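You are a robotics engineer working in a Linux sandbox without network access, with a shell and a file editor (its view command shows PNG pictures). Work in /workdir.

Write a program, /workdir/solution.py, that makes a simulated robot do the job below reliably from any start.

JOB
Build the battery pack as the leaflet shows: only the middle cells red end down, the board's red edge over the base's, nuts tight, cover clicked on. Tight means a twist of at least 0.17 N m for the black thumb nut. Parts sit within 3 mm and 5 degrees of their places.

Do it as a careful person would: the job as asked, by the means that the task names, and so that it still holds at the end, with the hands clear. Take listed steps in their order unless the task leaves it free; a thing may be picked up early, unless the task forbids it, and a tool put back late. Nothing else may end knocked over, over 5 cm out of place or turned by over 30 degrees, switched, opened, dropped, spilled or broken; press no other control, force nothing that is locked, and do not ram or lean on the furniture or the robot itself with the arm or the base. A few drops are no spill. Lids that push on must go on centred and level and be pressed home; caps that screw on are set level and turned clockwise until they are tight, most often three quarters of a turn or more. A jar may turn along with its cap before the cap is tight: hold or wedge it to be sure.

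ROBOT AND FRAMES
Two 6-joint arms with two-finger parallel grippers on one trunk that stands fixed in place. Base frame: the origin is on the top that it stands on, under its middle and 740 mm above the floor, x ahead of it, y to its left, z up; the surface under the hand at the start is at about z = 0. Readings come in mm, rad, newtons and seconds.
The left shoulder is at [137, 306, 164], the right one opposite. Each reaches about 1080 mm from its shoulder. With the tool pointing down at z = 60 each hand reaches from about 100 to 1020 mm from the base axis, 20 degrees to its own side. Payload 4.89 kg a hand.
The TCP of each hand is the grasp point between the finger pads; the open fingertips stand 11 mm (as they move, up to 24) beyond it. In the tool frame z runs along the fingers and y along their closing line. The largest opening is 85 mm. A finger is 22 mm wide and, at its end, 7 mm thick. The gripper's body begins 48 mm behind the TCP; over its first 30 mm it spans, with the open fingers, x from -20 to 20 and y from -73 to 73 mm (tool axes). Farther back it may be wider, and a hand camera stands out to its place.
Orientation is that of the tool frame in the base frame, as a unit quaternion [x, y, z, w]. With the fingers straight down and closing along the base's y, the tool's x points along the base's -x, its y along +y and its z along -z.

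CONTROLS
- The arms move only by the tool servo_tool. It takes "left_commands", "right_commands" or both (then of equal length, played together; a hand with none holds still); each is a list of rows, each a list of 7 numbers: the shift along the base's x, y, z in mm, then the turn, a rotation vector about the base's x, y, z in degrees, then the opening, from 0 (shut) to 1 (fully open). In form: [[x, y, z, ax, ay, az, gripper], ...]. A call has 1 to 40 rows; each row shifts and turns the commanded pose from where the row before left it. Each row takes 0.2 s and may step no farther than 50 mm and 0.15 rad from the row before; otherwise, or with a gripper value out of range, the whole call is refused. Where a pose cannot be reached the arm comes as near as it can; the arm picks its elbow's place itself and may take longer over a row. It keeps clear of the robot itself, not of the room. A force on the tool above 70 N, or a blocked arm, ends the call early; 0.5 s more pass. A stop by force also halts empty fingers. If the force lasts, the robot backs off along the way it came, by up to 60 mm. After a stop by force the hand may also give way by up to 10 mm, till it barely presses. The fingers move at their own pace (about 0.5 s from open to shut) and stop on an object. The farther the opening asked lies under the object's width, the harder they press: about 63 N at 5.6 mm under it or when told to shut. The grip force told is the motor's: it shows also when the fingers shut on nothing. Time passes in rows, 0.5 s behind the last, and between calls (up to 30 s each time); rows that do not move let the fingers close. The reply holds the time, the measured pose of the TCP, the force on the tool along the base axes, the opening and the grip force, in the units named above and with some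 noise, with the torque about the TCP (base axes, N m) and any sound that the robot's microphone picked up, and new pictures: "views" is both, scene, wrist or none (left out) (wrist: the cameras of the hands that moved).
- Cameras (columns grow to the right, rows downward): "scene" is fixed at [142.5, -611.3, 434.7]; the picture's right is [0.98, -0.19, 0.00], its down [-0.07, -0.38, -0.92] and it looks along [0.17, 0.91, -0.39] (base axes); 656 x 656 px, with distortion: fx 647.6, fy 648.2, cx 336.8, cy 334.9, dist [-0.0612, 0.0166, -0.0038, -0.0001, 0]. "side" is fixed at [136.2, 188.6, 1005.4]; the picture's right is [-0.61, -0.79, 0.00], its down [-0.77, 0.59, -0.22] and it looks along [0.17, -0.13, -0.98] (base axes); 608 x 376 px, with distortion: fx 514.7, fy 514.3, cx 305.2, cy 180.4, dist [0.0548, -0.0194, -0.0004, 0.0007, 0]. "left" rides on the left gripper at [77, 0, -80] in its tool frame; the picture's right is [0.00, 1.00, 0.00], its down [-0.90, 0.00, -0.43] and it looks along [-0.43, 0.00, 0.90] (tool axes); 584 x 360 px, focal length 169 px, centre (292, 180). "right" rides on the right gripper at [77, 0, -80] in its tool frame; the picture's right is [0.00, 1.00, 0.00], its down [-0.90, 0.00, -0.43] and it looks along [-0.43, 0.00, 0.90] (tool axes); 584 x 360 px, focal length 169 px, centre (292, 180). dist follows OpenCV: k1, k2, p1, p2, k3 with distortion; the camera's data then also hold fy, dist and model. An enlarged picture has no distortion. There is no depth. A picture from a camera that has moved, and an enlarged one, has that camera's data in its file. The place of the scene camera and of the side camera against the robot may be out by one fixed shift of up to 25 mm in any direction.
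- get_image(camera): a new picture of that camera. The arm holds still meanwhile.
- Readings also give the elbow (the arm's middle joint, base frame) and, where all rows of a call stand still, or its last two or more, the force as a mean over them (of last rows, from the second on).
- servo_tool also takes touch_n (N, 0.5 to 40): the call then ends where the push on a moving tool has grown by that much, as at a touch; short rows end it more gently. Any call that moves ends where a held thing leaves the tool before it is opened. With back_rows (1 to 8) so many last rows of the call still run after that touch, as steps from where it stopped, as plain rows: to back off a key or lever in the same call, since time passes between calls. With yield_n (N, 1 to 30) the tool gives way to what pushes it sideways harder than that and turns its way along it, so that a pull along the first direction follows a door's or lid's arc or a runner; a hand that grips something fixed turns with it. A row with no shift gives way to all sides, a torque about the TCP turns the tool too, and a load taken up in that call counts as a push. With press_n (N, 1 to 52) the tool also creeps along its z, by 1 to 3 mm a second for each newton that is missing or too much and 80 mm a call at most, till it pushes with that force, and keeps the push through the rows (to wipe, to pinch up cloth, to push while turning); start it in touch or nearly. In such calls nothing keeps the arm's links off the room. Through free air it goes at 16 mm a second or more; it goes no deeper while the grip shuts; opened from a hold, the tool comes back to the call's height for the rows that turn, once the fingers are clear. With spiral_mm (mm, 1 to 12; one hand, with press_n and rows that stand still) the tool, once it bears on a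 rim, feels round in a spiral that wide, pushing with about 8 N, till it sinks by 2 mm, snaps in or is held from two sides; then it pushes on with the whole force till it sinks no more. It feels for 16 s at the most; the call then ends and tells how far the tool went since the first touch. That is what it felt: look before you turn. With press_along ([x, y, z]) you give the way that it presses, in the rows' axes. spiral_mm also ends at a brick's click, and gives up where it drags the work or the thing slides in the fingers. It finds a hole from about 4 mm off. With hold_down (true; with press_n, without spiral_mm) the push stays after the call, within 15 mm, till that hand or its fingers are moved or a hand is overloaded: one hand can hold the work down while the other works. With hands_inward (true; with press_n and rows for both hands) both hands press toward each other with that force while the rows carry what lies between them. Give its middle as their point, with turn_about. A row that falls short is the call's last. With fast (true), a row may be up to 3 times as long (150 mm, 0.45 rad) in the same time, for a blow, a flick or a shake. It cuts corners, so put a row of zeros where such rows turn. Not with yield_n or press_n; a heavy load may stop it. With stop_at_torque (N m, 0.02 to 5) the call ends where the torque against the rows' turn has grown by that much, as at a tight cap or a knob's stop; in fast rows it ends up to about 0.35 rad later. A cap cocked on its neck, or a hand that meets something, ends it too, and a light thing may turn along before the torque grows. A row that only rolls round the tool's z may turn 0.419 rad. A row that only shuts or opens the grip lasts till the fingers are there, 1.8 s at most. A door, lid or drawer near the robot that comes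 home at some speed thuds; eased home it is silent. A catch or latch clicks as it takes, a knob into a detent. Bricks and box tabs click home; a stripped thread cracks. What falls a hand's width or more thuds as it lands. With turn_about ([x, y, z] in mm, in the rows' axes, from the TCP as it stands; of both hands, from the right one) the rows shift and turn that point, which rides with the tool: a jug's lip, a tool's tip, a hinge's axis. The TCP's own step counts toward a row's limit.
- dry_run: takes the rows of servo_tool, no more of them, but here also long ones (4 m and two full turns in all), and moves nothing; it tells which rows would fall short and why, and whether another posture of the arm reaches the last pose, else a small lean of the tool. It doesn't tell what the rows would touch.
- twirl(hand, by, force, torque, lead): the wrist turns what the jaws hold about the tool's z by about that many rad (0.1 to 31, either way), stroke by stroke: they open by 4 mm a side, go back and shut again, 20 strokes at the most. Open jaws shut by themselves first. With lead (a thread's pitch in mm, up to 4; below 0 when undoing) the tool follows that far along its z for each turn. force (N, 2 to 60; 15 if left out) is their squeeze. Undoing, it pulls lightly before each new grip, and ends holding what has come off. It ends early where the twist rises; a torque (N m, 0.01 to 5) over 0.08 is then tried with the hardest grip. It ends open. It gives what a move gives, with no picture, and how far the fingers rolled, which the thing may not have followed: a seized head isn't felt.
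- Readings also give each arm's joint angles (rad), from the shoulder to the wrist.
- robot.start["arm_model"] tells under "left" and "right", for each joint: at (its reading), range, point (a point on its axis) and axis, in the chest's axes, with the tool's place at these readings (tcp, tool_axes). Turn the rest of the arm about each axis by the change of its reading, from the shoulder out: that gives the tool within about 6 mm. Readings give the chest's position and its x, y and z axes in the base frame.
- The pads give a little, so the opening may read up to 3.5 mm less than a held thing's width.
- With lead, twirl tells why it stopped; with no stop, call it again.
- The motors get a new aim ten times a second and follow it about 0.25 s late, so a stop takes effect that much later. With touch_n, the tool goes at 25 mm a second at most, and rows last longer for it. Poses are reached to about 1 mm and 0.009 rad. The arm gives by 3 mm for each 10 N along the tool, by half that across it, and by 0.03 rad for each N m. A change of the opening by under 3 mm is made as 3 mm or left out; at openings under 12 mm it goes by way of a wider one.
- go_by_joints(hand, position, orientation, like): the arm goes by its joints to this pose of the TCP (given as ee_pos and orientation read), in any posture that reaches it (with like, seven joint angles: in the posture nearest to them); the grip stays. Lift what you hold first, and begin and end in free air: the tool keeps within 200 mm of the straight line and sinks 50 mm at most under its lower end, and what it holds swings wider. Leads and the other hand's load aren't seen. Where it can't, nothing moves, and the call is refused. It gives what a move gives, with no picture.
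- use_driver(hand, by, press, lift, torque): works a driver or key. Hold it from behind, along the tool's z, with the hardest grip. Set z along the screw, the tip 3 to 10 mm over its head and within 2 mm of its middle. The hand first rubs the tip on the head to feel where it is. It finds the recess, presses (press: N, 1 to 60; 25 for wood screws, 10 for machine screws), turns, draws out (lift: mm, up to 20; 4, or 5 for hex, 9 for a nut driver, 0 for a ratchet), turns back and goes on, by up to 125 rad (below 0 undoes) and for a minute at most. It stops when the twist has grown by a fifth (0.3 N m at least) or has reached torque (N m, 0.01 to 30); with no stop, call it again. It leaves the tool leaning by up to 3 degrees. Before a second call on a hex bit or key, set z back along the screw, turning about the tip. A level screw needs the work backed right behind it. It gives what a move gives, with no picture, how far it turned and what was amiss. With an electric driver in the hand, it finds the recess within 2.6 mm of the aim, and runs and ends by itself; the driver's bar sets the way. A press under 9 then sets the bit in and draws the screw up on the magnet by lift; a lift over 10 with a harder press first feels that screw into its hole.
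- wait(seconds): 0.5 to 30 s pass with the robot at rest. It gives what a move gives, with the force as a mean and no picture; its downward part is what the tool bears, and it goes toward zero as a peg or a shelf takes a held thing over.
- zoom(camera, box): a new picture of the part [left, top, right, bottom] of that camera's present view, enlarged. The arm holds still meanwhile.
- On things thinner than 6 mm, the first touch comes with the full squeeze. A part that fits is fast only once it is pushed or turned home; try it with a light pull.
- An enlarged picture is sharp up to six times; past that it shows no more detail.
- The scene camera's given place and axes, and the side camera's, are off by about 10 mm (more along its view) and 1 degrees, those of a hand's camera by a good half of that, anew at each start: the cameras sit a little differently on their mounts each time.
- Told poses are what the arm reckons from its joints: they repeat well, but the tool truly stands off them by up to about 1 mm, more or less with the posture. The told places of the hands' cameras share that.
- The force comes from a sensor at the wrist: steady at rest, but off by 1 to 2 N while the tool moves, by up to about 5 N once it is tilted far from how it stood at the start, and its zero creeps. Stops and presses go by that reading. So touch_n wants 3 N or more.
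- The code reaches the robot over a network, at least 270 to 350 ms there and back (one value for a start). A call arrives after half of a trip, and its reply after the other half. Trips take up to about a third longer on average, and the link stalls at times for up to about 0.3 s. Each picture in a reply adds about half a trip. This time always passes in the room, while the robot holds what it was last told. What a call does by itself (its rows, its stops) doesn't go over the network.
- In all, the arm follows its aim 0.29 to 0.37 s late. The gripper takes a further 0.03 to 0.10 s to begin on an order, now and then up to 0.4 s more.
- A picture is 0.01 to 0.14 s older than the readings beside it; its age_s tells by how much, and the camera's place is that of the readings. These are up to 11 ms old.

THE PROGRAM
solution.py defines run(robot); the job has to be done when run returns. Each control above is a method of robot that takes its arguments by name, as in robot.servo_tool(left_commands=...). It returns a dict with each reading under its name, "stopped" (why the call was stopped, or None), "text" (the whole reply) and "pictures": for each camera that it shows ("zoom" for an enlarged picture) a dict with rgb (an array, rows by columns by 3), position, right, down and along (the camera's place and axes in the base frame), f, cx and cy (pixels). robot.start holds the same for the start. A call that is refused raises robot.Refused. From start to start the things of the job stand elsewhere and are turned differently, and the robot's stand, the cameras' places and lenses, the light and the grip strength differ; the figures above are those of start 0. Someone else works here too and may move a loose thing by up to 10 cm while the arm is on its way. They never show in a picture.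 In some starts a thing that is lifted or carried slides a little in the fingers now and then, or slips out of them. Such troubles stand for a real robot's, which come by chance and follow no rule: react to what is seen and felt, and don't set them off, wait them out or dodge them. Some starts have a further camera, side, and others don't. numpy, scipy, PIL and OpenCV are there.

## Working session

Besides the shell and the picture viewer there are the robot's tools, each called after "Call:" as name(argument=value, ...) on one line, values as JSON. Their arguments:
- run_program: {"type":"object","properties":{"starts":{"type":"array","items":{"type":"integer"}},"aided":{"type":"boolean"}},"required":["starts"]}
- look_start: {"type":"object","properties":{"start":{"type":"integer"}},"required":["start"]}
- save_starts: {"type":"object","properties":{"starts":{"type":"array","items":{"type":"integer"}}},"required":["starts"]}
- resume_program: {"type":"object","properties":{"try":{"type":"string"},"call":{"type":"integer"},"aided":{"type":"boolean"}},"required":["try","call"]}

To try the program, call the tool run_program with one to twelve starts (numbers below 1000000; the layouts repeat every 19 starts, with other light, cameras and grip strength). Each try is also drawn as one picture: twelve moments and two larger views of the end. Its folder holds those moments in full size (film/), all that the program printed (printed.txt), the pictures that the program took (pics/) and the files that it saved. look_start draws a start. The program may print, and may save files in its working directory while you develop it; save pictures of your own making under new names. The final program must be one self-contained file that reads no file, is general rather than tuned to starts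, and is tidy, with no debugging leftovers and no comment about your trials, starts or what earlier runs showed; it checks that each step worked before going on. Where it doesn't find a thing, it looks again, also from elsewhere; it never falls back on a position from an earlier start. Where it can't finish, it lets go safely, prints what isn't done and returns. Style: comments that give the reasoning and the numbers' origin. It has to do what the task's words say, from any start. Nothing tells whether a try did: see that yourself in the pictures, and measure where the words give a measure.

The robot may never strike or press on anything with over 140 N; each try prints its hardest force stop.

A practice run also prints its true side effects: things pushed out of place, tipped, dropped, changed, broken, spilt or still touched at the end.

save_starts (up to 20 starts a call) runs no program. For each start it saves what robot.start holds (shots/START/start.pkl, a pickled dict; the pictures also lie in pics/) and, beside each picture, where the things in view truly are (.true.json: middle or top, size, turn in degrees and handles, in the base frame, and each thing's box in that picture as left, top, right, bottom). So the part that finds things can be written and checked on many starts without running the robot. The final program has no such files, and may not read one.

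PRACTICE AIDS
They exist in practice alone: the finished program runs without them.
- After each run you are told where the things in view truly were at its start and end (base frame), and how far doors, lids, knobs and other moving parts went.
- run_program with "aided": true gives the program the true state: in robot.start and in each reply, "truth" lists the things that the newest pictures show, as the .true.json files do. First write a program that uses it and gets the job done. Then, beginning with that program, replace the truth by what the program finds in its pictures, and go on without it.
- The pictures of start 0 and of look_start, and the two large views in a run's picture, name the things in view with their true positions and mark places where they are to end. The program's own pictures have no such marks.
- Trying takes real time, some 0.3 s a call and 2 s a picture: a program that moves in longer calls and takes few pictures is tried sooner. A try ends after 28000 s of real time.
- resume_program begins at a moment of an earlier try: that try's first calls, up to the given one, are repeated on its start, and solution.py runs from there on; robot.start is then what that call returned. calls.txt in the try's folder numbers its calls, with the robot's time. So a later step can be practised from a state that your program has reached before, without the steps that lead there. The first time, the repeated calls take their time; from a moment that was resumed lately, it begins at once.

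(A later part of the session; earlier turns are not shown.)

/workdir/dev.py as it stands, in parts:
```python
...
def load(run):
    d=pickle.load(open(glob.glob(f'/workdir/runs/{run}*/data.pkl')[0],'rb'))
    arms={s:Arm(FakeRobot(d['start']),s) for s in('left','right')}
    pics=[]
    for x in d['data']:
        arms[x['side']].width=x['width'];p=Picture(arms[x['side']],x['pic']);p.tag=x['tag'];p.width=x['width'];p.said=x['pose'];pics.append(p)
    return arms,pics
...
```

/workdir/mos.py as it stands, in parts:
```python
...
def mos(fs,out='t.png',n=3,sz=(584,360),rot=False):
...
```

```bash
cd /workdir && cat exp/common.py exp/collect.py relief_proto.py mos.py; nproc; free -g
```

```text
import pickle
class Exp:
    def __init__(s,robot):
        s.robot=robot; s.arms={k:Arm(robot,k) for k in ('left','right')}; s.data=[]; s.truth={}
        s.note(robot.start)
    def note(s,r):
        t=r.get('truth') or []
        for x in (t['things'] if isinstance(t,dict) else t): s.truth[(x['name'],tuple(x['centre']))]=x
    def go(s,a,*Ts):
        way=[];q=a.q;A=a.aim
        for T in Ts:
            w=a.line(A,q,T)
            if w is None: print('no ik',a.side,T[:3,3].round()); return False
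            way+=w;A,q=w[-1]
        if not a.clear_of_robot([w[0] for w in way]):
            print('cannot',a.side,T[:3,3].round()); return False
        ok=a.follow([w[0] for w in way])
        if not ok: print('failed',a.stopped,apart(a.pose,T),[l for l in a.text.split('\n') if 'short' in l or 'lean' in l])
        return ok
    def round(s,a,az,r,z=400):
        az=radians(az)*-a.sign
        return pointing_down([60+r*cos(az),a.sign*420+r*sin(az),z],az)
    def park(s,a):
        return s.go(a,placed(a.aim,[*a.aim[:2,3],max(330,a.aim[2,3])]),s.round(a,40,400),s.round(a,80,310),s.round(a,115,310),s.round(a,150,400))
    def unpark(s,a):
        return s.go(a,s.round(a,115,310),s.round(a,80,310),s.round(a,40,400))
    def shot(s,a,tag,box):
        r=s.robot.zoom(camera=a.side,box=box); s.note(r)
        s.data.append(dict(tag=tag,side=a.side,pic=r['pictures']['zoom'],pose=a.pose,width=a.width))
    def at(s,a,tag,p,k):
        l=apply(inv(a.pose@a.told_mount),p);u,v=169.4*l[:2]/l[2]+[292,180]
        w,h=round(292/k),round(180/k);u=int(np.clip(u,w,584-w));v=int(np.clip(v,h,360-h))
        s.shot(a,tag,[u-w,v-h,u+w,v+h])
    def view(s,cam,yaw,lean=0):
        T=pointing_down([0,0,0],yaw)@turn(Y*lean)
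        return placed(T,np.array(cam)-T[:3,:3]@[77,0,-80])
    def save(s):
        pickle.dump(dict(data=s.data,start=dict(s.robot.start),truth=s.truth),open('data.pkl','wb'))
def run(robot):
    e=Exp(robot);L,R=e.arms['left'],e.arms['right'];cal={}
    def park(a):
        for q6 in(a.q[5],0):
            q=np.radians([50,0,25,25,90,0]);q[5]=np.clip(q6,-2.8,2.8);q[4]=radians(90)
            T=a.forward(q)[0]
            if e.go(a,placed(a.aim,[*a.aim[:2,3],max(330,a.aim[2,3])]),placed(a.aim,[330,a.sign*200,420]),T): return print('parked',T[:3,3].round(),T[:3,2].round(2),a.q)
    for a in(L,R): print(a.side,calibrate(a),a.camera_error[:3,3]);cal[a.side]=a.camera_error
    def survey(a,loop):
        e.go(a,placed(a.aim,[330,a.sign*200,420]))
        for yaw,pts in((0,loop),(radians(150)*-a.sign,loop[::-1])):
            for x,y in pts:
                if e.go(a,pointing_down([x,y,270],yaw)): e.shot(a,'survey',[110,0,475,225])
    park(R)
    survey(L,[(450,460),(450,330),(450,190),(320,210),(320,380)])
    park(L)
    survey(R,[(450,50),(450,-100),(450,-250),(450,-380),(310,-290),(310,-130),(310,40),(170,240),(170,90),(170,-50),(170,-200)])
    e.save();pickle.dump(cal,open('cal.pkl','wb'))
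from dev import *
import time
cal=pickle.load(open('cal009.pkl','rb'))
def relief(P):
    s=2.;xs=np.arange(-40,640,s);ys=np.arange(-480,600,s);shape=len(xs),len(ys)
    L=[np.log(cv2.GaussianBlur(p.rgb.astype(np.float32),(0,0),.8)+25) for p in P]
    zs=np.r_[np.arange(0,60,3.),np.arange(60,200,4.)]
    best=[np.zeros(p.rgb.shape[:2],np.float32) for p in P];height=[np.zeros(p.rgb.shape[:2]) for p in P]
    def homography(p,z):
        K=np.array([[p.f,0,p.centre[0]],[0,p.f,p.centre[1]],[0,0,1]])
        return K@inv(p.camera)[:3]@np.array([[0,s,xs[0]],[s,0,ys[0]],[0,0,z],[0,0,1]])
    for z in zs:
        tot=np.zeros((*shape,6),np.float32);cnt=np.zeros(shape,np.float32)
        for p,l in zip(P,L):
            w=cv2.warpPerspective(l,homography(p,z),shape[::-1],flags=cv2.INTER_LINEAR|cv2.WARP_INVERSE_MAP,borderValue=(np.nan,)*3)
            ok=np.isfinite(w[...,0]);r,c=np.flatnonzero(ok.any(1)),np.flatnonzero(ok.any(0))
            if len(r)<3 or len(c)<3: continue
            roi=np.s_[r[0]:r[-1],c[0]:c[-1]];w=w[roi]
            g=np.dstack([cv2.Sobel(w,-1,1,0,scale=1/8),cv2.Sobel(w,-1,0,1,scale=1/8)])
            m=np.sqrt(np.einsum('ijk,ijk->ij',g,g)+.06**2);ok=np.isfinite(m)
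            tot[roi]+=np.nan_to_num(g/m[...,None]);cnt[roi]+=ok
        S=np.sqrt(np.einsum('ijk,ijk->ij',tot,tot))/(cnt+2)*(1-z/2000)
        for p,b,h in zip(P,best,height):
            w=cv2.warpPerspective(S.astype(np.float32),homography(p,z),b.shape[::-1]);better=w>b;b[better]=w[better];h[better]=z
    votes=np.zeros((len(zs),*shape),np.uint8)
    for p,b,h in zip(P,best,height):
        edge=cv2.Canny(cv2.GaussianBlur(p.rgb,(0,0),1),25,50,L2gradient=True)>0
        v,u=np.nonzero(edge&(b>.45));d=np.c_[(np.c_[u,v]-p.centre)/p.f,np.ones(len(u))]@p.camera[:3,:3].T;z=h[v,u]
        pts=p.camera[:3,3]+d*((z-p.camera[2,3])/d[:,2])[:,None]
        i=np.clip(np.round((pts[:,:2]-[xs[0],ys[0]])/s).astype(int),0,np.array(shape)-1)
        one=np.zeros_like(votes);one[np.searchsorted(zs,z),i[:,0],i[:,1]]=1
        votes+=ndimage.maximum_filter(one,(3,2,2))
    return zs,votes
ims=[]
for n in(7,0):
    arms,pics=load(f'009_start{n}')
    for a in arms.values(): a.camera_error=cal[n,a.side][1]
    t=time.time();zs,votes=relief([p for p in pics if p.tag=='survey']);print(time.time()-t)
    for k in(3,4):
        top=((votes>=k)*(zs[:,None,None]+.1)).max(0)
        ims.append((cv2.applyColorMap(np.uint8(np.clip(np.sqrt(top/200)*255,0,255)),cv2.COLORMAP_TURBO)*(top>0)[...,None])[::-1,::-1].copy())
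cv2.imwrite('t.png',cv2.resize(np.vstack([np.hstack(ims[:2]),np.hstack(ims[2:])]),None,fx=1.8,fy=1.8,interpolation=0))
import cv2,numpy as np,glob,sys
def mos(fs,out='t.png',n=3,sz=(584,360),rot=False):
    ims=[]
    for f in fs:
        i=cv2.imread(f) if isinstance(f,str) else f
        if rot: i=cv2.rotate(i,cv2.ROTATE_180)
        i=cv2.resize(i,sz,interpolation=cv2.INTER_AREA)
        if isinstance(f,str): cv2.putText(i,f.split('/')[-1][:-4],(3,14),0,0.45,(255,255,0),1)
        ims.append(i)
    while len(ims)%n: ims.append(ims[0]*0)
    cv2.imwrite(out,np.vstack([np.hstack(ims[i:i+n]) for i in range(0,len(ims),n)]))
if __name__=='__main__': mos(sys.argv[1:])
2
               total        used        free      shared  buff/cache   available
Mem:               3           0           3           0           0           3
Swap:              0           0           0
```

```bash
cd /workdir && ls -la runs/011_start19 runs/009_start0 runs/010_start5 runs/008_start2 runs/007_start7 runs/006_start0 runs/005_start0 runs/004_start0 runs/003_start0; ls pics start0/pics shots/0 shots/0/pics; df -h /workdir; python -c "
import json;d=json.load(open('shots/0/pics/000_right.true.json'));print(json.dumps(d)[:3000])"
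```

```text
runs/003_start0:
total 1024
drwxr-xr-x  2 agent agent    4096 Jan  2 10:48 .
drwxr-xr-x 24 agent agent    4096 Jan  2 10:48 ..
-rw-r--r--  1 agent agent     216 Jan  1  1970 calls.txt
-rw-r--r--  1 agent agent 1027102 Jan  1  1970 film.png
-rw-r--r--  1 agent agent    3380 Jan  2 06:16 printed.txt
-rw-r--r--  1 agent agent    1332 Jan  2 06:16 solution.py

runs/004_start0:
total 1056
drwxr-xr-x  2 agent agent    4096 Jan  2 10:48 .
drwxr-xr-x 24 agent agent    4096 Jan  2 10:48 ..
-rw-r--r--  1 agent agent     721 Jan  1  1970 calls.txt
-rw-r--r--  1 agent agent 1059754 Jan  1  1970 film.png
-rw-r--r--  1 agent agent     291 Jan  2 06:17 printed.txt
-rw-r--r--  1 agent agent    1865 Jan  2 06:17 solution.py

runs/005_start0:
total 1272
drwxr-xr-x  2 agent agent    4096 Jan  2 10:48 .
drwxr-xr-x 24 agent agent    4096 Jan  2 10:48 ..
-rw-r--r--  1 agent agent    1221 Jan  1  1970 calls.txt
-rw-r--r--  1 agent agent 1276403 Jan  1  1970 film.png
-rw-r--r--  1 agent agent    5729 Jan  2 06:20 printed.txt
-rw-r--r--  1 agent agent    3018 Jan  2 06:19 solution.py

runs/006_start0:
total 1252
drwxr-xr-x  2 agent agent    4096 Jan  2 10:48 .
drwxr-xr-x 24 agent agent    4096 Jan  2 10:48 ..
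-rw-r--r--  1 agent agent    2316 Jan  1  1970 calls.txt
-rw-r--r--  1 agent agent 1258825 Jan  1  1970 film.png
-rw-r--r--  1 agent agent    2687 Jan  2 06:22 printed.txt
-rw-r--r--  1 agent agent    1531 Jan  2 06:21 solution.py

runs/007_start7:
total 31632
drwxr-xr-x  2 agent agent     4096 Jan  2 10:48 .
drwxr-xr-x 24 agent agent     4096 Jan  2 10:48 ..
-rw-r--r--  1 agent agent     1903 Jan  1  1970 calls.txt
-rw-r--r--  1 agent agent 31016007 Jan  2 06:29 data.pkl
-rw-r--r--  1 agent agent  1342902 Jan  1  1970 film.png
-rw-r--r--  1 agent agent     3947 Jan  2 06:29 printed.txt
-rw-r--r--  1 agent agent    11329 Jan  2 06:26 solution.py

runs/008_start2:
total 29696
drwxr-xr-x  2 agent agent     4096 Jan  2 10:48 .
drwxr-xr-x 24 agent agent     4096 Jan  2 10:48 ..
-rw-r--r--  1 agent agent     2871 Jan  1  1970 calls.txt
-rw-r--r--  1 agent agent 29131031 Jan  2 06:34 data.pkl
-rw-r--r--  1 agent agent  1238289 Jan  1  1970 film.png
-rw-r--r--  1 agent agent      401 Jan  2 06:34 printed.txt
-rw-r--r--  1 agent agent    13063 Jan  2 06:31 solution.py

runs/009_start0:
total 32248
drwxr-xr-x  2 agent agent     4096 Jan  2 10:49 .
drwxr-xr-x 24 agent agent     4096 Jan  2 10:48 ..
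-rw-r--r--  1 agent agent     2651 Jan  1  1970 calls.txt
-rw-r--r--  1 agent agent 31655367 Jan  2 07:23 data.pkl
-rw-r--r--  1 agent agent  1311612 Jan  1  1970 film.png
-rw-r--r--  1 agent agent      391 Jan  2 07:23 printed.txt
-rw-r--r--  1 agent agent    31111 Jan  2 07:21 solution.py

runs/010_start5:
total 19852
drwxr-xr-x  2 agent agent     4096 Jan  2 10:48 .
drwxr-xr-x 24 agent agent     4096 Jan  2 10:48 ..
-rw-r--r--  1 agent agent      457 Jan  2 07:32 cal.pkl
-rw-r--r--  1 agent agent     1763 Jan  1  1970 calls.txt
-rw-r--r--  1 agent agent 19030594 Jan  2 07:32 data.pkl
-rw-r--r--  1 agent agent  1234777 Jan  1  1970 film.png
-rw-r--r--  1 agent agent      533 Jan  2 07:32 printed.txt
-rw-r--r--  1 agent agent    33343 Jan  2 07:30 solution.py

runs/011_start19:
total 23728
drwxr-xr-x  2 agent agent     4096 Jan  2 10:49 .
drwxr-xr-x 24 agent agent     4096 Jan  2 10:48 ..
-rw-r--r--  1 agent agent      457 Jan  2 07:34 cal.pkl
-rw-r--r--  1 agent agent     1933 Jan  1  1970 calls.txt
-rw-r--r--  1 agent agent 22818206 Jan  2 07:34 data.pkl
-rw-r--r--  1 agent agent  1418347 Jan  1  1970 film.png
-rw-r--r--  1 agent agent      323 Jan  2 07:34 printed.txt
-rw-r--r--  1 agent agent    33625 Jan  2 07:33 solution.py
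pics:

shots/0:
pics
start.pkl

shots/0/pics:
000_left.json
000_left.png
000_left.true.json
000_right.json
000_right.png
000_right.true.json
000_scene.json
000_scene.png
000_scene.true.json
000_side.json
000_side.png
000_side.true.json

start0/pics:
000_left.json
000_left.png
000_right.json
000_right.png
000_scene.json
000_scene.png
000_side.json
000_side.png
Filesystem      Size  Used Avail Use% Mounted on
/dev/vda        252G  2.0G   80G   3% /
{"time_s": 0.0, "things": [{"name": "battery pack base", "centre": [252.0, 118.0, 44.0], "size": [138.0, 76.0, 89.0], "yaw": -84.0, "tilt": 0, "foot_top_z": [0.0, 89.0], "box": [334, 0, 421, 37]}, {"name": "cell holder", "centre": [342.0, 246.0, 9.0], "size": [116.0, 58.0, 18.0], "yaw": -176.0, "tilt": 0, "foot_top_z": [0.0, 18.0], "box": [412, 22, 472, 104]}, {"name": "cell holder", "centre": [341.0, 380.0, 9.0], "size": [116.0, 58.0, 18.0], "yaw": 83.0, "tilt": 0, "foot_top_z": [0.0, 18.0], "box": [470, 40, 563, 89]}, {"name": "teal cell", "centre": [178.0, -38.0, 38.0], "size": [18.0, 18.0, 65.0], "yaw": 82.0, "tilt": 0, "foot_top_z": [6.0, 71.0]}, {"name": "teal cell", "centre": [184.0, 3.0, 38.0], "size": [18.0, 18.0, 65.0], "yaw": 152.0, "tilt": 180, "foot_top_z": [6.0, 71.0]}, {"name": "teal cell", "centre": [177.0, -157.0, 32.0], "size": [18.0, 18.0, 65.0], "yaw": -12.0, "tilt": 0, "foot_top_z": [0.0, 65.0]}, {"name": "teal cell", "centre": [266.0, 12.0, 32.0], "size": [18.0, 18.0, 65.0], "yaw": -156.0, "tilt": 0, "foot_top_z": [0.0, 65.0], "box": [305, 0, 319, 21]}, {"name": "teal cell", "centre": [217.0, -86.0, 38.0], "size": [18.0, 18.0, 65.0], "yaw": 2.0, "tilt": 180, "foot_top_z": [6.0, 71.0]}, {"name": "teal cell", "centre": [223.0, -45.0, 38.0], "size": [18.0, 18.0, 65.0], "yaw": 72.0, "tilt": 0, "foot_top_z": [6.0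, 71.0]}, {"name": "blue spacer", "centre": [238.0, 287.0, 15.0], "size": [15.0, 15.0, 29.0], "yaw": 85.0, "tilt": 0, "foot_top_z": [0.0, 29.0]}, {"name": "blue spacer", "centre": [306.0, -117.0, 15.0], "size": [15.0, 15.0, 29.0], "yaw": 15.0, "tilt": 0, "foot_top_z": [0.0, 29.0], "box": [226, 33, 241, 49]}, {"name": "green contact board", "centre": [452.0, -39.0, 16.0], "size": [116.0, 58.0, 13.0], "yaw": 176.0, "tilt": 10, "foot_top_z": [0.0, 31.0], "box": [269, 98, 299, 157]}, {"name": "black thumb nut", "centre": [418.0, 160.0, 8.0], "size": [25.0, 25.0, 16.0], "yaw": 79.0, "tilt": 0, "foot_top_z": [0.0, 16.0], "box": [374, 105, 389, 119]}, {"name": "black thumb nut", "centre": [478.0, 221.0, 8.0], "size": [25.0, 25.0, 16.0], "yaw": -55.0, "tilt": 0, "foot_top_z": [0.0, 16.0], "box": [397, 136, 411, 149]}, {"name": "yellow blade fuse", "centre": [346.0, -25.0, 3.0], "size": [6.0, 19.0, 20.0], "yaw": -99.0, "tilt": 90, "foot_top_z": [0.0, 6.0], "box": [283, 64, 295, 77]}, {"name": "purple balance module", "centre": [145.0, 109.0, 7.0], "size": [14.0, 26.0, 21.0], "yaw": 10.0, "tilt": 90, "foot_top_z": [0.0, 14.0]}]}
```

Call:
run_program(starts=[29,30,31,32,33,34,35,36,37], aided=true)

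```text
start 29: the program ran to its end; ended at 127 s after 107 calls; force stops 0; side effects: none; picture: runs/012_start29/film.png
truly, at the start (base frame, mm): battery pack base middle [233.0, 75.0, 44.0], turned -90.0 degrees; cell holder middle [73.0, 256.0, 9.0], turned -3.0 degrees; cell holder middle [216.0, 230.0, 9.0], turned -59.0 degrees; teal cell middle [181.0, -94.0, 38.0], turned 98.0 degrees; teal cell middle [175.0, -52.0, 38.0], turned 168.0 degrees; teal cell middle [285.0, -141.0, 32.0], turned -173.0 degrees; teal cell middle [256.0, -45.0, 32.0], turned 1.0 degrees; teal cell middle [232.0, -129.0, 38.0], turned 18.0 degrees; teal cell middle [227.0, -87.0, 38.0], turned 88.0 degrees; blue spacer middle [138.0, 122.0, 15.0], turned -173.0 degrees; blue spacer middle [366.0, 80.0, 15.0], turned -61.0 degrees; green contact board middle [423.0, -167.0, 7.0], turned -96.0 degrees; black thumb nut middle [321.0, 138.0, 8.0], turned 16.0 degrees; black thumb nut middle [328.0, 203.0, 8.0], turned 172.0 degrees; yellow blade fuse middle [94.0, 63.0, 3.0], turned -142.0 degrees; purple balance module middle [445.0, -67.0, 7.0], turned -28.0 degrees
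truly, at the end (base frame, mm): battery pack base middle [233.0, 75.0, 44.0], turned -90.0 degrees; cell holder middle [73.0, 256.0, 9.0], turned -3.0 degrees; cell holder middle [216.0, 230.0, 9.0], turned -59.0 degrees; teal cell middle [181.0, -94.0, 38.0], turned 98.0 degrees; teal cell middle [175.0, -52.0, 38.0], turned 168.0 degrees; teal cell middle [285.0, -141.0, 32.0], turned -173.0 degrees; teal cell middle [256.0, -45.0, 32.0], turned 1.0 degrees; teal cell middle [232.0, -129.0, 38.0], turned 18.0 degrees; teal cell middle [227.0, -87.0, 38.0], turned 88.0 degrees; blue spacer middle [138.0, 122.0, 15.0], turned -173.0 degrees; blue spacer middle [366.0, 80.0, 15.0], turned -61.0 degrees; green contact board middle [423.0, -167.0, 7.0], turned -96.0 degrees; black thumb nut middle [321.0, 138.0, 8.0], turned 16.0 degrees; black thumb nut middle [328.0, 203.0, 8.0], turned 172.0 degrees; yellow blade fuse middle [94.0, 63.0, 3.0], turned -142.0 degrees; purple balance module middle [445.0, -67.0, 7.0], turned -28.0 degrees
left 0.9924812030075187 [-5.50676579  3.20341684 -9.06859406]
right 1.0 [-0.48888342 -3.46178668  4.83784391]
parked [ 128. -131.  702.] [-0. -0. -1.] [ 0.871 -0.005  0.445  0.442  1.569  0.223]
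no ik left [450. 460. 270.]
parked [128. 130. 702.] [-0.  0. -1.] [ 0.876  0.005  0.429  0.431  1.569 -2.724]

start 30: the program ran to its end; ended at 130 s after 107 calls; force stops 0; side effects: none; picture: runs/012_start30/film.png
truly, at the start (base frame, mm): battery pack base middle [234.0, 222.0, 44.0], turned -92.0 degrees; cell holder middle [46.0, 235.0, 9.0], turned 175.0 degrees; cell holder middle [296.0, 422.0, 9.0], turned -74.0 degrees; teal cell middle [220.0, 50.0, 38.0], turned 90.0 degrees; teal cell middle [220.0, 92.0, 38.0], turned 160.0 degrees; teal cell middle [125.0, -8.0, 32.0], turned -147.0 degrees; teal cell middle [397.0, 230.0, 32.0], turned 50.0 degrees; teal cell middle [266.0, 8.0, 38.0], turned 10.0 degrees; teal cell middle [266.0, 50.0, 38.0], turned 80.0 degrees; blue spacer middle [353.0, 229.0, 15.0], turned 5.0 degrees; blue spacer middle [151.0, 210.0, 15.0], turned -94.0 degrees; green contact board middle [378.0, -14.0, 18.0], turned 166.0 degrees; black thumb nut middle [345.0, 279.0, 8.0], turned 151.0 degrees; black thumb nut middle [447.0, 273.0, 8.0], turned -112.0 degrees; yellow blade fuse middle [418.0, 100.0, 3.0], turned 34.0 degrees; purple balance module middle [69.0, 122.0, 7.0], turned 162.0 degrees
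truly, at the end (base frame, mm): battery pack base middle [234.0, 222.0, 44.0], turned -92.0 degrees; cell holder middle [46.0, 235.0, 9.0], turned 175.0 degrees; cell holder middle [296.0, 422.0, 9.0], turned -74.0 degrees; teal cell middle [220.0, 50.0, 38.0], turned 90.0 degrees; teal cell middle [220.0, 92.0, 38.0], turned 160.0 degrees; teal cell middle [125.0, -8.0, 32.0], turned -147.0 degrees; teal cell middle [397.0, 230.0, 32.0], turned 50.0 degrees; teal cell middle [266.0, 8.0, 38.0], turned 10.0 degrees; teal cell middle [266.0, 50.0, 38.0], turned 80.0 degrees; blue spacer middle [353.0, 229.0, 15.0], turned 5.0 degrees; blue spacer middle [151.0, 210.0, 15.0], turned -94.0 degrees; green contact board middle [378.0, -14.0, 18.0], turned 166.0 degrees; black thumb nut middle [345.0, 279.0, 8.0], turned 151.0 degrees; black thumb nut middle [447.0, 273.0, 8.0], turned -112.0 degrees; yellow blade fuse middle [418.0, 100.0, 3.0], turned 34.0 degrees; purple balance module middle [69.0, 122.0, 7.0], turned 162.0 degrees
left 0.8007518796992481 [ 0.31002906 -1.77362235  7.42719777]
right 0.9962406015037594 [-2.34048816  3.83882041  3.73694552]
parked [ 128. -131.  703.] [ 0.  0. -1.] [0.871 0.002 0.429 0.431 1.573 0.695]
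no ik left [450. 460. 270.]
parked [128. 130. 703.] [-0. -0. -1.] [ 0.876  0.     0.438  0.438  1.574 -2.724]

start 31: the program ran to its end; ended at 129 s after 107 calls; force stops 0; side effects: none; picture: runs/012_start31/film.png
truly, at the start (base frame, mm): battery pack base middle [232.0, 101.0, 44.0], turned 89.0 degrees; cell holder middle [71.0, 200.0, 9.0], turned 112.0 degrees; cell holder middle [235.0, 303.0, 9.0], turned -90.0 degrees; teal cell middle [220.0, -50.0, 38.0], turned 90.0 degrees; teal cell middle [220.0, -8.0, 38.0], turned 160.0 degrees; teal cell middle [78.0, -2.0, 32.0], turned -146.0 degrees; teal cell middle [266.0, -8.0, 38.0], turned -60.0 degrees; teal cell middle [266.0, -92.0, 38.0], turned 10.0 degrees; teal cell middle [266.0, -50.0, 38.0], turned 80.0 degrees; blue spacer middle [156.0, 150.0, 15.0], turned -57.0 degrees; blue spacer middle [141.0, 29.0, 15.0], turned 53.0 degrees; green contact board middle [400.0, -4.0, 17.0], turned -1.0 degrees; black thumb nut middle [427.0, 82.0, 8.0], turned 103.0 degrees; black thumb nut middle [311.0, 175.0, 8.0], turned 41.0 degrees; yellow blade fuse middle [330.0, 245.0, 3.0], turned -87.0 degrees; purple balance module middle [371.0, -146.0, 7.0], turned 106.0 degrees
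truly, at the end (base frame, mm): battery pack base middle [232.0, 101.0, 44.0], turned 89.0 degrees; cell holder middle [71.0, 200.0, 9.0], turned 112.0 degrees; cell holder middle [235.0, 303.0, 9.0], turned -90.0 degrees; teal cell middle [220.0, -50.0, 38.0], turned 90.0 degrees; teal cell middle [220.0, -8.0, 38.0], turned 160.0 degrees; teal cell middle [78.0, -2.0, 32.0], turned -146.0 degrees; teal cell middle [266.0, -8.0, 38.0], turned -60.0 degrees; teal cell middle [266.0, -92.0, 38.0], turned 10.0 degrees; teal cell middle [266.0, -50.0, 38.0], turned 80.0 degrees; blue spacer middle [156.0, 150.0, 15.0], turned -57.0 degrees; blue spacer middle [141.0, 29.0, 15.0], turned 53.0 degrees; green contact board middle [400.0, -4.0, 17.0], turned -1.0 degrees; black thumb nut middle [427.0, 82.0, 8.0], turned 103.0 degrees; black thumb nut middle [311.0, 175.0, 8.0], turned 41.0 degrees; yellow blade fuse middle [330.0, 245.0, 3.0], turned -87.0 degrees; purple balance module middle [371.0, -146.0, 7.0], turned 106.0 degrees
left 0.9962406015037594 [ 2.0310998   0.07217058 -2.27079595]
right 1.0 [  5.16016515  -0.98069297 -14.76439594]
parked [ 128. -130.  702.] [ 0. -0. -1.] [0.874 0.002 0.435 0.433 1.571 0.211]
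no ik left [450. 460. 270.]
parked [128. 130. 702.] [-0.  0. -1.] [ 0.874  0.003  0.433  0.435  1.574 -2.73 ]

start 32: the program ran to its end; ended at 125 s after 107 calls; force stops 0; side effects: none; picture: runs/012_start32/film.png
truly, at the start (base frame, mm): battery pack base middle [218.0, 52.0, 44.0], turned -3.0 degrees; cell holder middle [175.0, 196.0, 9.0], turned 112.0 degrees; cell holder middle [315.0, 253.0, 9.0], turned -116.0 degrees; teal cell middle [267.0, -183.0, 38.0], turned 83.0 degrees; teal cell middle [272.0, -141.0, 38.0], turned 153.0 degrees; teal cell middle [125.0, -89.0, 32.0], turned 151.0 degrees; teal cell middle [361.0, -86.0, 32.0], turned -78.0 degrees; teal cell middle [307.0, -230.0, 38.0], turned 3.0 degrees; teal cell middle [313.0, -189.0, 38.0], turned 73.0 degrees; blue spacer middle [251.0, -90.0, 15.0], turned -166.0 degrees; blue spacer middle [288.0, -59.0, 15.0], turned -81.0 degrees; green contact board middle [451.0, -189.0, 17.0], turned -149.0 degrees; black thumb nut middle [444.0, 107.0, 8.0], turned 85.0 degrees; black thumb nut middle [425.0, 16.0, 8.0], turned -158.0 degrees; yellow blade fuse middle [414.0, -89.0, 3.0], turned 146.0 degrees; purple balance module middle [314.0, 139.0, 7.0], turned -117.0 degrees
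truly, at the end (base frame, mm): battery pack base middle [218.0, 52.0, 44.0], turned -3.0 degrees; cell holder middle [175.0, 196.0, 9.0], turned 112.0 degrees; cell holder middle [315.0, 253.0, 9.0], turned -116.0 degrees; teal cell middle [267.0, -183.0, 38.0], turned 83.0 degrees; teal cell middle [272.0, -141.0, 38.0], turned 153.0 degrees; teal cell middle [125.0, -89.0, 32.0], turned 151.0 degrees; teal cell middle [361.0, -86.0, 32.0], turned -78.0 degrees; teal cell middle [307.0, -230.0, 38.0], turned 3.0 degrees; teal cell middle [313.0, -189.0, 38.0], turned 73.0 degrees; blue spacer middle [251.0, -90.0, 15.0], turned -166.0 degrees; blue spacer middle [288.0, -59.0, 15.0], turned -81.0 degrees; green contact board middle [451.0, -189.0, 17.0], turned -149.0 degrees; black thumb nut middle [444.0, 107.0, 8.0], turned 85.0 degrees; black thumb nut middle [425.0, 16.0, 8.0], turned -158.0 degrees; yellow blade fuse middle [414.0, -89.0, 3.0], turned 146.0 degrees; purple balance module middle [314.0, 139.0, 7.0], turned -117.0 degrees
left 0.8157894736842105 [ 0.68658785 -5.79542882 12.06262702]
right 1.0 [-3.93613318 -2.23544201  2.44047133]
parked [ 128. -130.  702.] [-0.  0. -1.] [ 0.874 -0.002  0.443  0.44   1.573  0.143]
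no ik left [450. 460. 270.]
parked [128. 130. 702.] [ 0. -0. -1.] [ 0.874  0.005  0.428  0.431  1.569 -2.728]

start 33: the program ran to its end; ended at 130 s after 107 calls; force stops 0; side effects: none; picture: runs/012_start33/film.png
truly, at the start (base frame, mm): battery pack base middle [246.0, -31.0, 44.0], turned -178.0 degrees; cell holder middle [143.0, 89.0, 9.0], turned -53.0 degrees; cell holder middle [290.0, 121.0, 9.0], turned -138.0 degrees; teal cell middle [266.0, -209.0, 38.0], turned 102.0 degrees; teal cell middle [258.0, -168.0, 38.0], turned 172.0 degrees; teal cell middle [133.0, -185.0, 32.0], turned 91.0 degrees; teal cell middle [303.0, -158.0, 38.0], turned -48.0 degrees; teal cell middle [320.0, -240.0, 38.0], turned 22.0 degrees; teal cell middle [312.0, -199.0, 38.0], turned 92.0 degrees; blue spacer middle [178.0, -190.0, 15.0], turned 104.0 degrees; blue spacer middle [348.0, -10.0, 15.0], turned 38.0 degrees; green contact board middle [405.0, -231.0, 21.0], turned -80.0 degrees; black thumb nut middle [404.0, 292.0, 8.0], turned -169.0 degrees; black thumb nut middle [390.0, 137.0, 8.0], turned -119.0 degrees; yellow blade fuse middle [484.0, -170.0, 3.0], turned -73.0 degrees; purple balance module middle [151.0, -311.0, 7.0], turned -163.0 degrees
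truly, at the end (base frame, mm): battery pack base middle [246.0, -31.0, 44.0], turned -178.0 degrees; cell holder middle [143.0, 89.0, 9.0], turned -53.0 degrees; cell holder middle [290.0, 121.0, 9.0], turned -138.0 degrees; teal cell middle [266.0, -209.0, 38.0], turned 102.0 degrees; teal cell middle [258.0, -168.0, 38.0], turned 172.0 degrees; teal cell middle [133.0, -185.0, 32.0], turned 91.0 degrees; teal cell middle [303.0, -158.0, 38.0], turned -48.0 degrees; teal cell middle [320.0, -240.0, 38.0], turned 22.0 degrees; teal cell middle [312.0, -199.0, 38.0], turned 92.0 degrees; blue spacer middle [178.0, -190.0, 15.0], turned 104.0 degrees; blue spacer middle [348.0, -10.0, 15.0], turned 38.0 degrees; green contact board middle [405.0, -231.0, 21.0], turned -80.0 degrees; black thumb nut middle [404.0, 292.0, 8.0], turned -169.0 degrees; black thumb nut middle [390.0, 137.0, 8.0], turned -119.0 degrees; yellow blade fuse middle [484.0, -170.0, 3.0], turned -73.0 degrees; purple balance module middle [151.0, -311.0, 7.0], turned -163.0 degrees
left 0.9774436090225563 [ 4.18634304 -0.99759144  3.29586705]
right 1.0 [-0.36881631 -1.22400997  6.68628627]
parked [ 128. -130.  702.] [-0.  0. -1.] [ 0.876  0.002  0.435  0.435  1.574 -0.251]
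no ik left [450. 460. 270.]
parked [128. 130. 702.] [ 0. -0. -1.] [ 0.871  0.     0.438  0.438  1.569 -2.733]

start 34: the program ran to its end; ended at 137 s after 107 calls; force stops 0; side effects: none; picture: runs/012_start34/film.png
truly, at the start (base frame, mm): battery pack base middle [182.0, 118.0, 44.0], turned -145.0 degrees; cell holder middle [177.0, 284.0, 9.0], turned -29.0 degrees; cell holder middle [328.0, 166.0, 9.0], turned -113.0 degrees; teal cell middle [280.0, -97.0, 38.0], turned 102.0 degrees; teal cell middle [271.0, -56.0, 38.0], turned 172.0 degrees; teal cell middle [111.0, -61.0, 32.0], turned -149.0 degrees; teal cell middle [316.0, -46.0, 38.0], turned -48.0 degrees; teal cell middle [334.0, -128.0, 38.0], turned 22.0 degrees; teal cell middle [325.0, -87.0, 38.0], turned 92.0 degrees; blue spacer middle [406.0, 132.0, 15.0], turned 113.0 degrees; blue spacer middle [215.0, -182.0, 15.0], turned -100.0 degrees; green contact board middle [430.0, -153.0, 20.0], turned 75.0 degrees; black thumb nut middle [450.0, 153.0, 8.0], turned -126.0 degrees; black thumb nut middle [426.0, 69.0, 8.0], turned 71.0 degrees; yellow blade fuse middle [162.0, -28.0, 3.0], turned -19.0 degrees; purple balance module middle [327.0, -199.0, 7.0], turned 101.0 degrees
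truly, at the end (base frame, mm): battery pack base middle [182.0, 118.0, 44.0], turned -145.0 degrees; cell holder middle [177.0, 284.0, 9.0], turned -29.0 degrees; cell holder middle [328.0, 166.0, 9.0], turned -113.0 degrees; teal cell middle [280.0, -97.0, 38.0], turned 102.0 degrees; teal cell middle [271.0, -56.0, 38.0], turned 172.0 degrees; teal cell middle [111.0, -61.0, 32.0], turned -149.0 degrees; teal cell middle [316.0, -46.0, 38.0], turned -48.0 degrees; teal cell middle [334.0, -128.0, 38.0], turned 22.0 degrees; teal cell middle [325.0, -87.0, 38.0], turned 92.0 degrees; blue spacer middle [406.0, 132.0, 15.0], turned 113.0 degrees; blue spacer middle [215.0, -182.0, 15.0], turned -100.0 degrees; green contact board middle [430.0, -153.0, 20.0], turned 75.0 degrees; black thumb nut middle [450.0, 153.0, 8.0], turned -126.0 degrees; black thumb nut middle [426.0, 69.0, 8.0], turned 71.0 degrees; yellow blade fuse middle [162.0, -28.0, 3.0], turned -19.0 degrees; purple balance module middle [327.0, -199.0, 7.0], turned 101.0 degrees
left 0.8609022556390977 [ 0.06316781 -1.0858354  11.0450372 ]
right 0.9962406015037594 [-1.61448859  2.15060655  5.1927229 ]
parked [ 128. -130.  702.] [-0.  0. -1.] [ 0.876 -0.005  0.445  0.443  1.573  0.211]
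no ik left [450. 460. 270.]
parked [128. 130. 702.] [ 0. -0. -1.] [ 8.800e-01  2.000e-03  4.380e-01  4.400e-01  1.573e+00 -2.724e+00]

start 35: the program ran to its end; ended at 135 s after 107 calls; force stops 0; side effects: none; picture: runs/012_start35/film.png
truly, at the start (base frame, mm): battery pack base middle [267.0, 67.0, 44.0], turned -92.0 degrees; cell holder middle [257.0, 257.0, 9.0], turned 126.0 degrees; cell holder middle [363.0, 245.0, 9.0], turned -90.0 degrees; teal cell middle [294.0, -112.0, 38.0], turned 73.0 degrees; teal cell middle [306.0, -72.0, 38.0], turned 143.0 degrees; teal cell middle [192.0, -102.0, 32.0], turned -65.0 degrees; teal cell middle [350.0, -86.0, 38.0], turned -77.0 degrees; teal cell middle [326.0, -166.0, 38.0], turned -7.0 degrees; teal cell middle [338.0, -126.0, 38.0], turned 63.0 degrees; blue spacer middle [161.0, 22.0, 15.0], turned 108.0 degrees; blue spacer middle [382.0, 62.0, 15.0], turned 17.0 degrees; green contact board middle [479.0, -140.0, 7.0], turned 78.0 degrees; black thumb nut middle [422.0, 128.0, 8.0], turned 41.0 degrees; black thumb nut middle [490.0, 128.0, 8.0], turned -46.0 degrees; yellow blade fuse middle [470.0, 68.0, 3.0], turned 124.0 degrees; purple balance module middle [160.0, 102.0, 7.0], turned 101.0 degrees
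truly, at the end (base frame, mm): battery pack base middle [267.0, 67.0, 44.0], turned -92.0 degrees; cell holder middle [257.0, 257.0, 9.0], turned 126.0 degrees; cell holder middle [363.0, 245.0, 9.0], turned -90.0 degrees; teal cell middle [294.0, -112.0, 38.0], turned 73.0 degrees; teal cell middle [306.0, -72.0, 38.0], turned 143.0 degrees; teal cell middle [192.0, -102.0, 32.0], turned -65.0 degrees; teal cell middle [350.0, -86.0, 38.0], turned -77.0 degrees; teal cell middle [326.0, -166.0, 38.0], turned -7.0 degrees; teal cell middle [338.0, -126.0, 38.0], turned 63.0 degrees; blue spacer middle [161.0, 22.0, 15.0], turned 108.0 degrees; blue spacer middle [382.0, 62.0, 15.0], turned 17.0 degrees; green contact board middle [479.0, -140.0, 7.0], turned 78.0 degrees; black thumb nut middle [422.0, 128.0, 8.0], turned 41.0 degrees; black thumb nut middle [490.0, 128.0, 8.0], turned -46.0 degrees; yellow blade fuse middle [470.0, 68.0, 3.0], turned 124.0 degrees; purple balance module middle [160.0, 102.0, 7.0], turned 101.0 degrees
left 1.0 [-1.38380273  4.23807172 -7.35773679]
right 0.9962406015037594 [ 4.34653988 -3.79881631 14.90279979]
parked [ 128. -130.  702.] [ 0.  0. -1.] [0.873 0.002 0.435 0.433 1.569 0.147]
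no ik left [450. 460. 270.]
parked [128. 130. 702.] [-0.  0. -1.] [ 0.876  0.003  0.433  0.433  1.573 -2.723]

start 36: the program ran to its end; ended at 132 s after 107 calls; force stops 0; side effects: none; picture: runs/012_start36/film.png
truly, at the start (base frame, mm): battery pack base middle [232.0, 46.0, 44.0], turned 33.0 degrees; cell holder middle [186.0, 283.0, 9.0], turned 99.0 degrees; cell holder middle [345.0, 257.0, 9.0], turned -84.0 degrees; teal cell middle [299.0, -139.0, 38.0], turned 97.0 degrees; teal cell middle [294.0, -98.0, 38.0], turned 167.0 degrees; teal cell middle [339.0, -92.0, 38.0], turned -53.0 degrees; teal cell middle [350.0, -175.0, 38.0], turned 17.0 degrees; teal cell middle [345.0, -134.0, 38.0], turned 87.0 degrees; blue spacer middle [241.0, -97.0, 15.0], turned -175.0 degrees; blue spacer middle [477.0, 64.0, 15.0], turned -26.0 degrees; green contact board middle [466.0, -130.0, 14.0], turned 73.0 degrees; black thumb nut middle [367.0, 76.0, 8.0], turned 102.0 degrees; black thumb nut middle [434.0, 87.0, 8.0], turned 72.0 degrees; yellow blade fuse middle [255.0, 183.0, 3.0], turned 106.0 degrees; purple balance module middle [185.0, -174.0, 7.0], turned 88.0 degrees; orange pack cover middle [481.0, 261.0, 66.0], turned -87.0 degrees
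truly, at the end (base frame, mm): battery pack base middle [232.0, 46.0, 44.0], turned 33.0 degrees; cell holder middle [186.0, 283.0, 9.0], turned 99.0 degrees; cell holder middle [345.0, 257.0, 9.0], turned -84.0 degrees; teal cell middle [299.0, -139.0, 38.0], turned 97.0 degrees; teal cell middle [294.0, -98.0, 38.0], turned 167.0 degrees; teal cell middle [78.0, -87.0, 32.0], turned 39.0 degrees; teal cell middle [339.0, -92.0, 38.0], turned -53.0 degrees; teal cell middle [350.0, -175.0, 38.0], turned 17.0 degrees; teal cell middle [345.0, -134.0, 38.0], turned 87.0 degrees; blue spacer middle [241.0, -97.0, 15.0], turned -175.0 degrees; blue spacer middle [477.0, 64.0, 15.0], turned -26.0 degrees; green contact board middle [466.0, -130.0, 14.0], turned 73.0 degrees; black thumb nut middle [367.0, 76.0, 8.0], turned 102.0 degrees; black thumb nut middle [434.0, 87.0, 8.0], turned 72.0 degrees; yellow blade fuse middle [255.0, 183.0, 3.0], turned 106.0 degrees; purple balance module middle [185.0, -174.0, 7.0], turned 88.0 degrees
left 0.9962406015037594 [-7.83810299  3.114229    9.72484348]
right 0.9962406015037594 [ 0.09371193 -2.8676199  -5.05874977]
parked [ 128. -130.  702.] [-0. -0. -1.] [ 0.873  0.002  0.436  0.436  1.569 -0.286]
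no ik left [450. 460. 270.]
parked [128. 131. 702.] [-0.  0. -1.] [ 8.730e-01 -2.000e-03  4.400e-01  4.360e-01  1.569e+00 -2.735e+00]

start 37: the program ran to its end; ended at 133 s after 107 calls; force stops 0; side effects: none; picture: runs/012_start37/film.png
truly, at the start (base frame, mm): battery pack base middle [285.0, 58.0, 44.0], turned -80.0 degrees; cell holder middle [338.0, 217.0, 9.0], turned -33.0 degrees; cell holder middle [151.0, 56.0, 9.0], turned -56.0 degrees; teal cell middle [275.0, -122.0, 38.0], turned 99.0 degrees; teal cell middle [269.0, -81.0, 38.0], turned 169.0 degrees; teal cell middle [134.0, -78.0, 32.0], turned 64.0 degrees; teal cell middle [314.0, -73.0, 38.0], turned -51.0 degrees; teal cell middle [327.0, -156.0, 38.0], turned 19.0 degrees; teal cell middle [321.0, -115.0, 38.0], turned 89.0 degrees; blue spacer middle [182.0, 170.0, 15.0], turned -18.0 degrees; blue spacer middle [442.0, -220.0, 15.0], turned 170.0 degrees; green contact board middle [439.0, -69.0, 19.0], turned -20.0 degrees; black thumb nut middle [456.0, 126.0, 8.0], turned 77.0 degrees; black thumb nut middle [497.0, 41.0, 8.0], turned -49.0 degrees; yellow blade fuse middle [56.0, -99.0, 3.0], turned -15.0 degrees; purple balance module middle [400.0, -183.0, 7.0], turned -148.0 degrees
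truly, at the end (base frame, mm): battery pack base middle [285.0, 58.0, 44.0], turned -80.0 degrees; cell holder middle [338.0, 217.0, 9.0], turned -33.0 degrees; cell holder middle [151.0, 56.0, 9.0], turned -56.0 degrees; teal cell middle [275.0, -122.0, 38.0], turned 99.0 degrees; teal cell middle [269.0, -81.0, 38.0], turned 169.0 degrees; teal cell middle [134.0, -78.0, 32.0], turned 64.0 degrees; teal cell middle [314.0, -73.0, 38.0], turned -51.0 degrees; teal cell middle [327.0, -156.0, 38.0], turned 19.0 degrees; teal cell middle [321.0, -115.0, 38.0], turned 89.0 degrees; blue spacer middle [182.0, 170.0, 15.0], turned -18.0 degrees; blue spacer middle [442.0, -220.0, 15.0], turned 170.0 degrees; green contact board middle [439.0, -69.0, 19.0], turned -20.0 degrees; black thumb nut middle [456.0, 126.0, 8.0], turned 77.0 degrees; black thumb nut middle [497.0, 41.0, 8.0], turned -49.0 degrees; yellow blade fuse middle [56.0, -99.0, 3.0], turned -15.0 degrees; purple balance module middle [400.0, -183.0, 7.0], turned -148.0 degrees
left 0.9962406015037594 [-0.57205549 -1.11960646 -5.72269083]
right 0.9924812030075187 [ 2.06529414  2.36620485 -1.12756731]
parked [ 128. -130.  702.] [-0. -0. -1.] [0.876 0.    0.438 0.436 1.574 0.216]
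no ik left [450. 460. 270.]
parked [128. 130. 702.] [ 0. -0. -1.] [ 0.876  0.009  0.422  0.428  1.573 -2.723]
```

```bash
cd /workdir
python - <<'E'
from dev import *
arms,pics=load('012_start30')
print(len(pics),pics[0].rgb.shape,pics[0].f)
mos([p.rgb[...,::-1].copy() for p in pics[:12]],'t.png',n=3,sz=(584,360))
E
ls runs/012_start30 runs/012_start30/pics | head -20
```

```text
31 (360, 584, 3) 271.0
runs/012_start30:
cal.pkl
calls.txt
data.pkl
film
film.png
pics
printed.txt
solution.py

runs/012_start30/pics:
000_left.json
000_left.png
000_right.json
000_right.png
000_scene.json
000_scene.png
000_side.json
000_side.png
001_zoom.json
```

View /workdir/t.png

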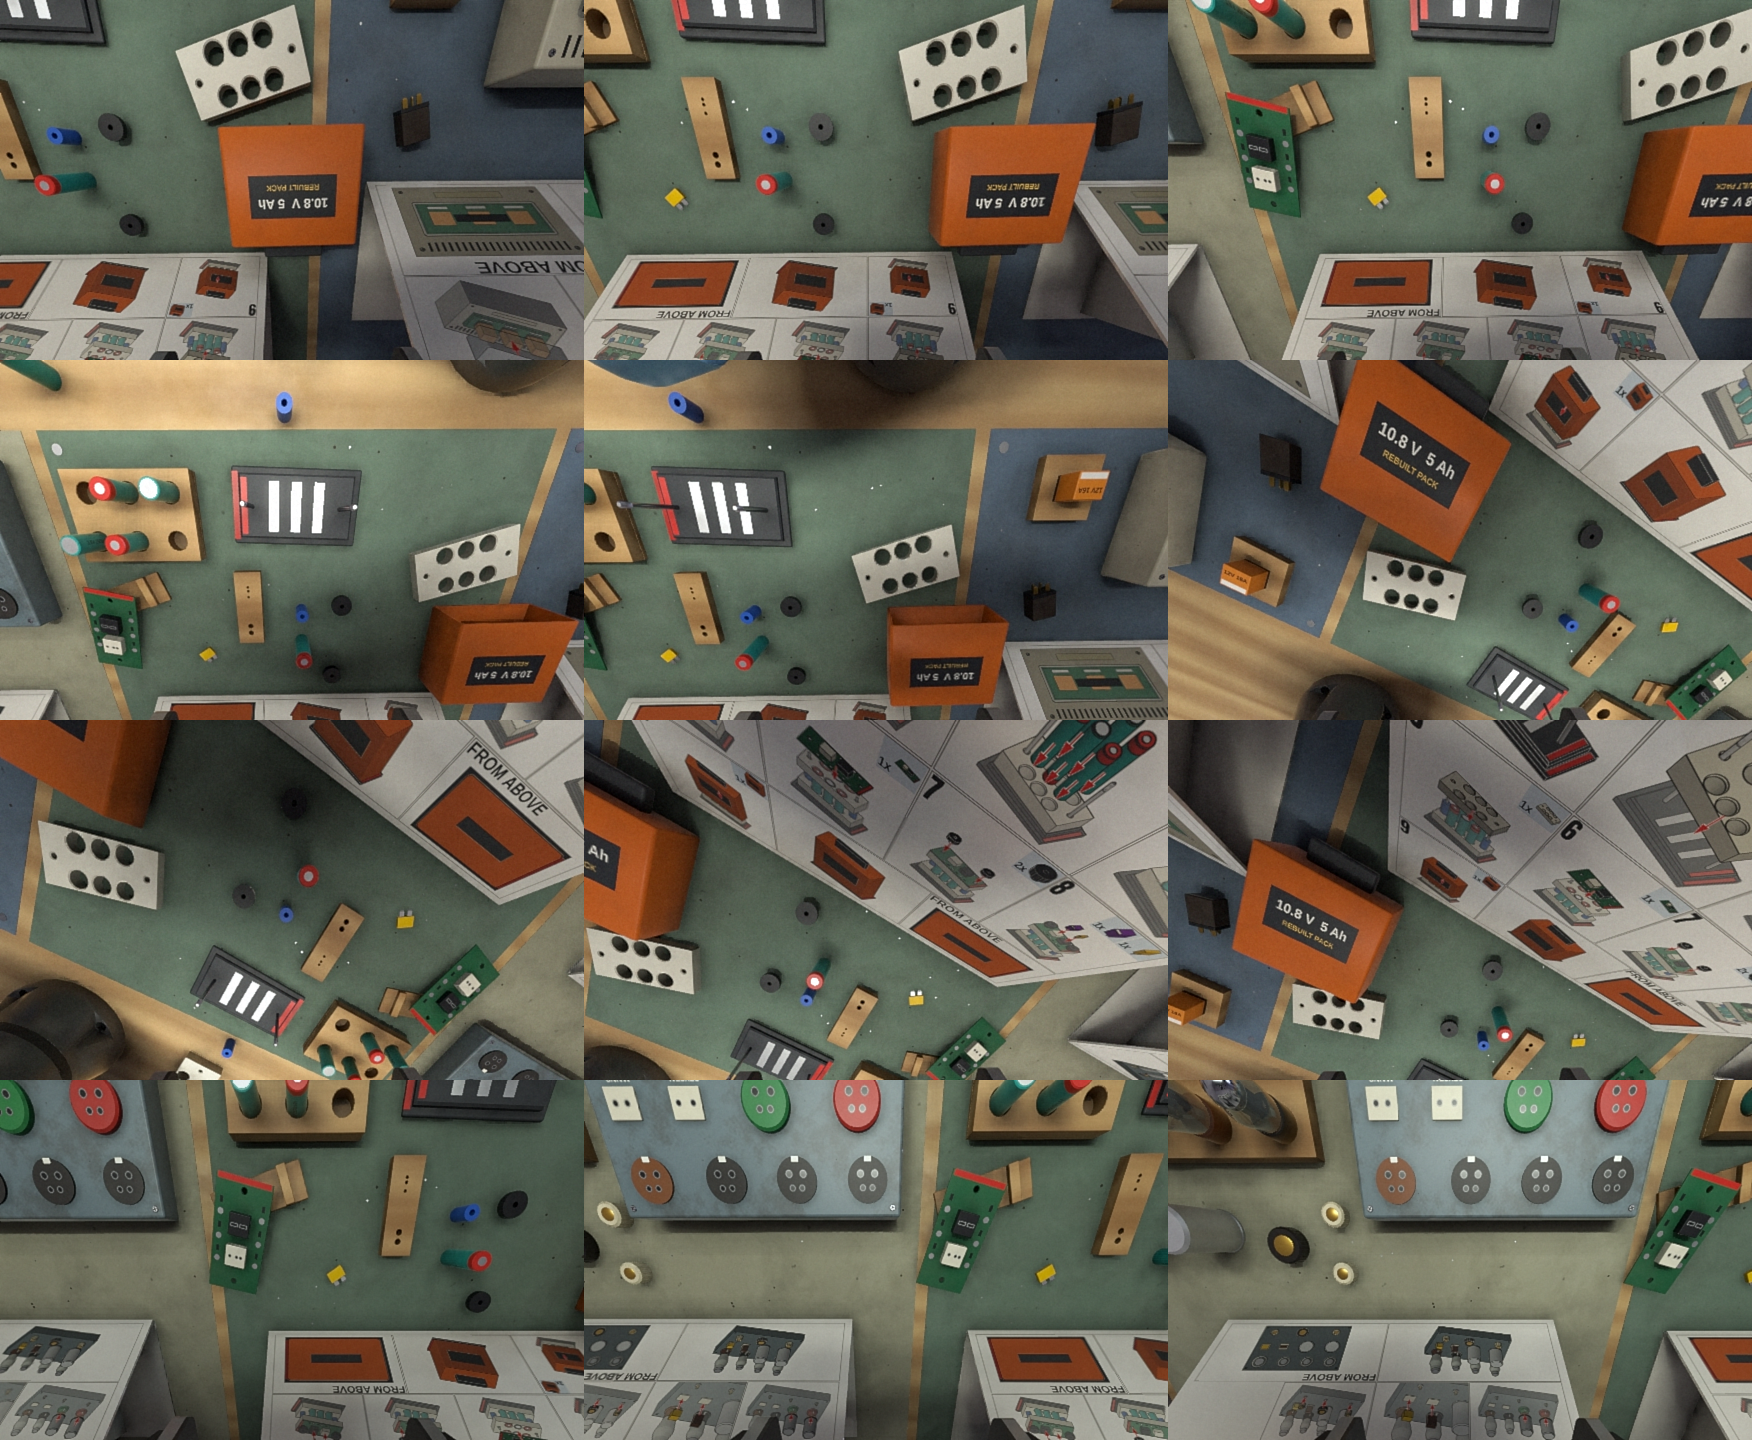

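```bash
cd /workdir && python - <<'E'
from dev import *
arms,pics=load('011_start26')
ims=[p.rgb[...,::-1].copy() for p in pics[:9]]
mos(ims,'t.png',n=3,sz=(584,360))
a=[cv2.imread(f'shots/{n}/pics/000_scene.png') for n in (7,11)]
cv2.imwrite('t2.png',np.hstack([cv2.resize(x,(800,800)) for x in a]))
E
```

```text
(no output)
```

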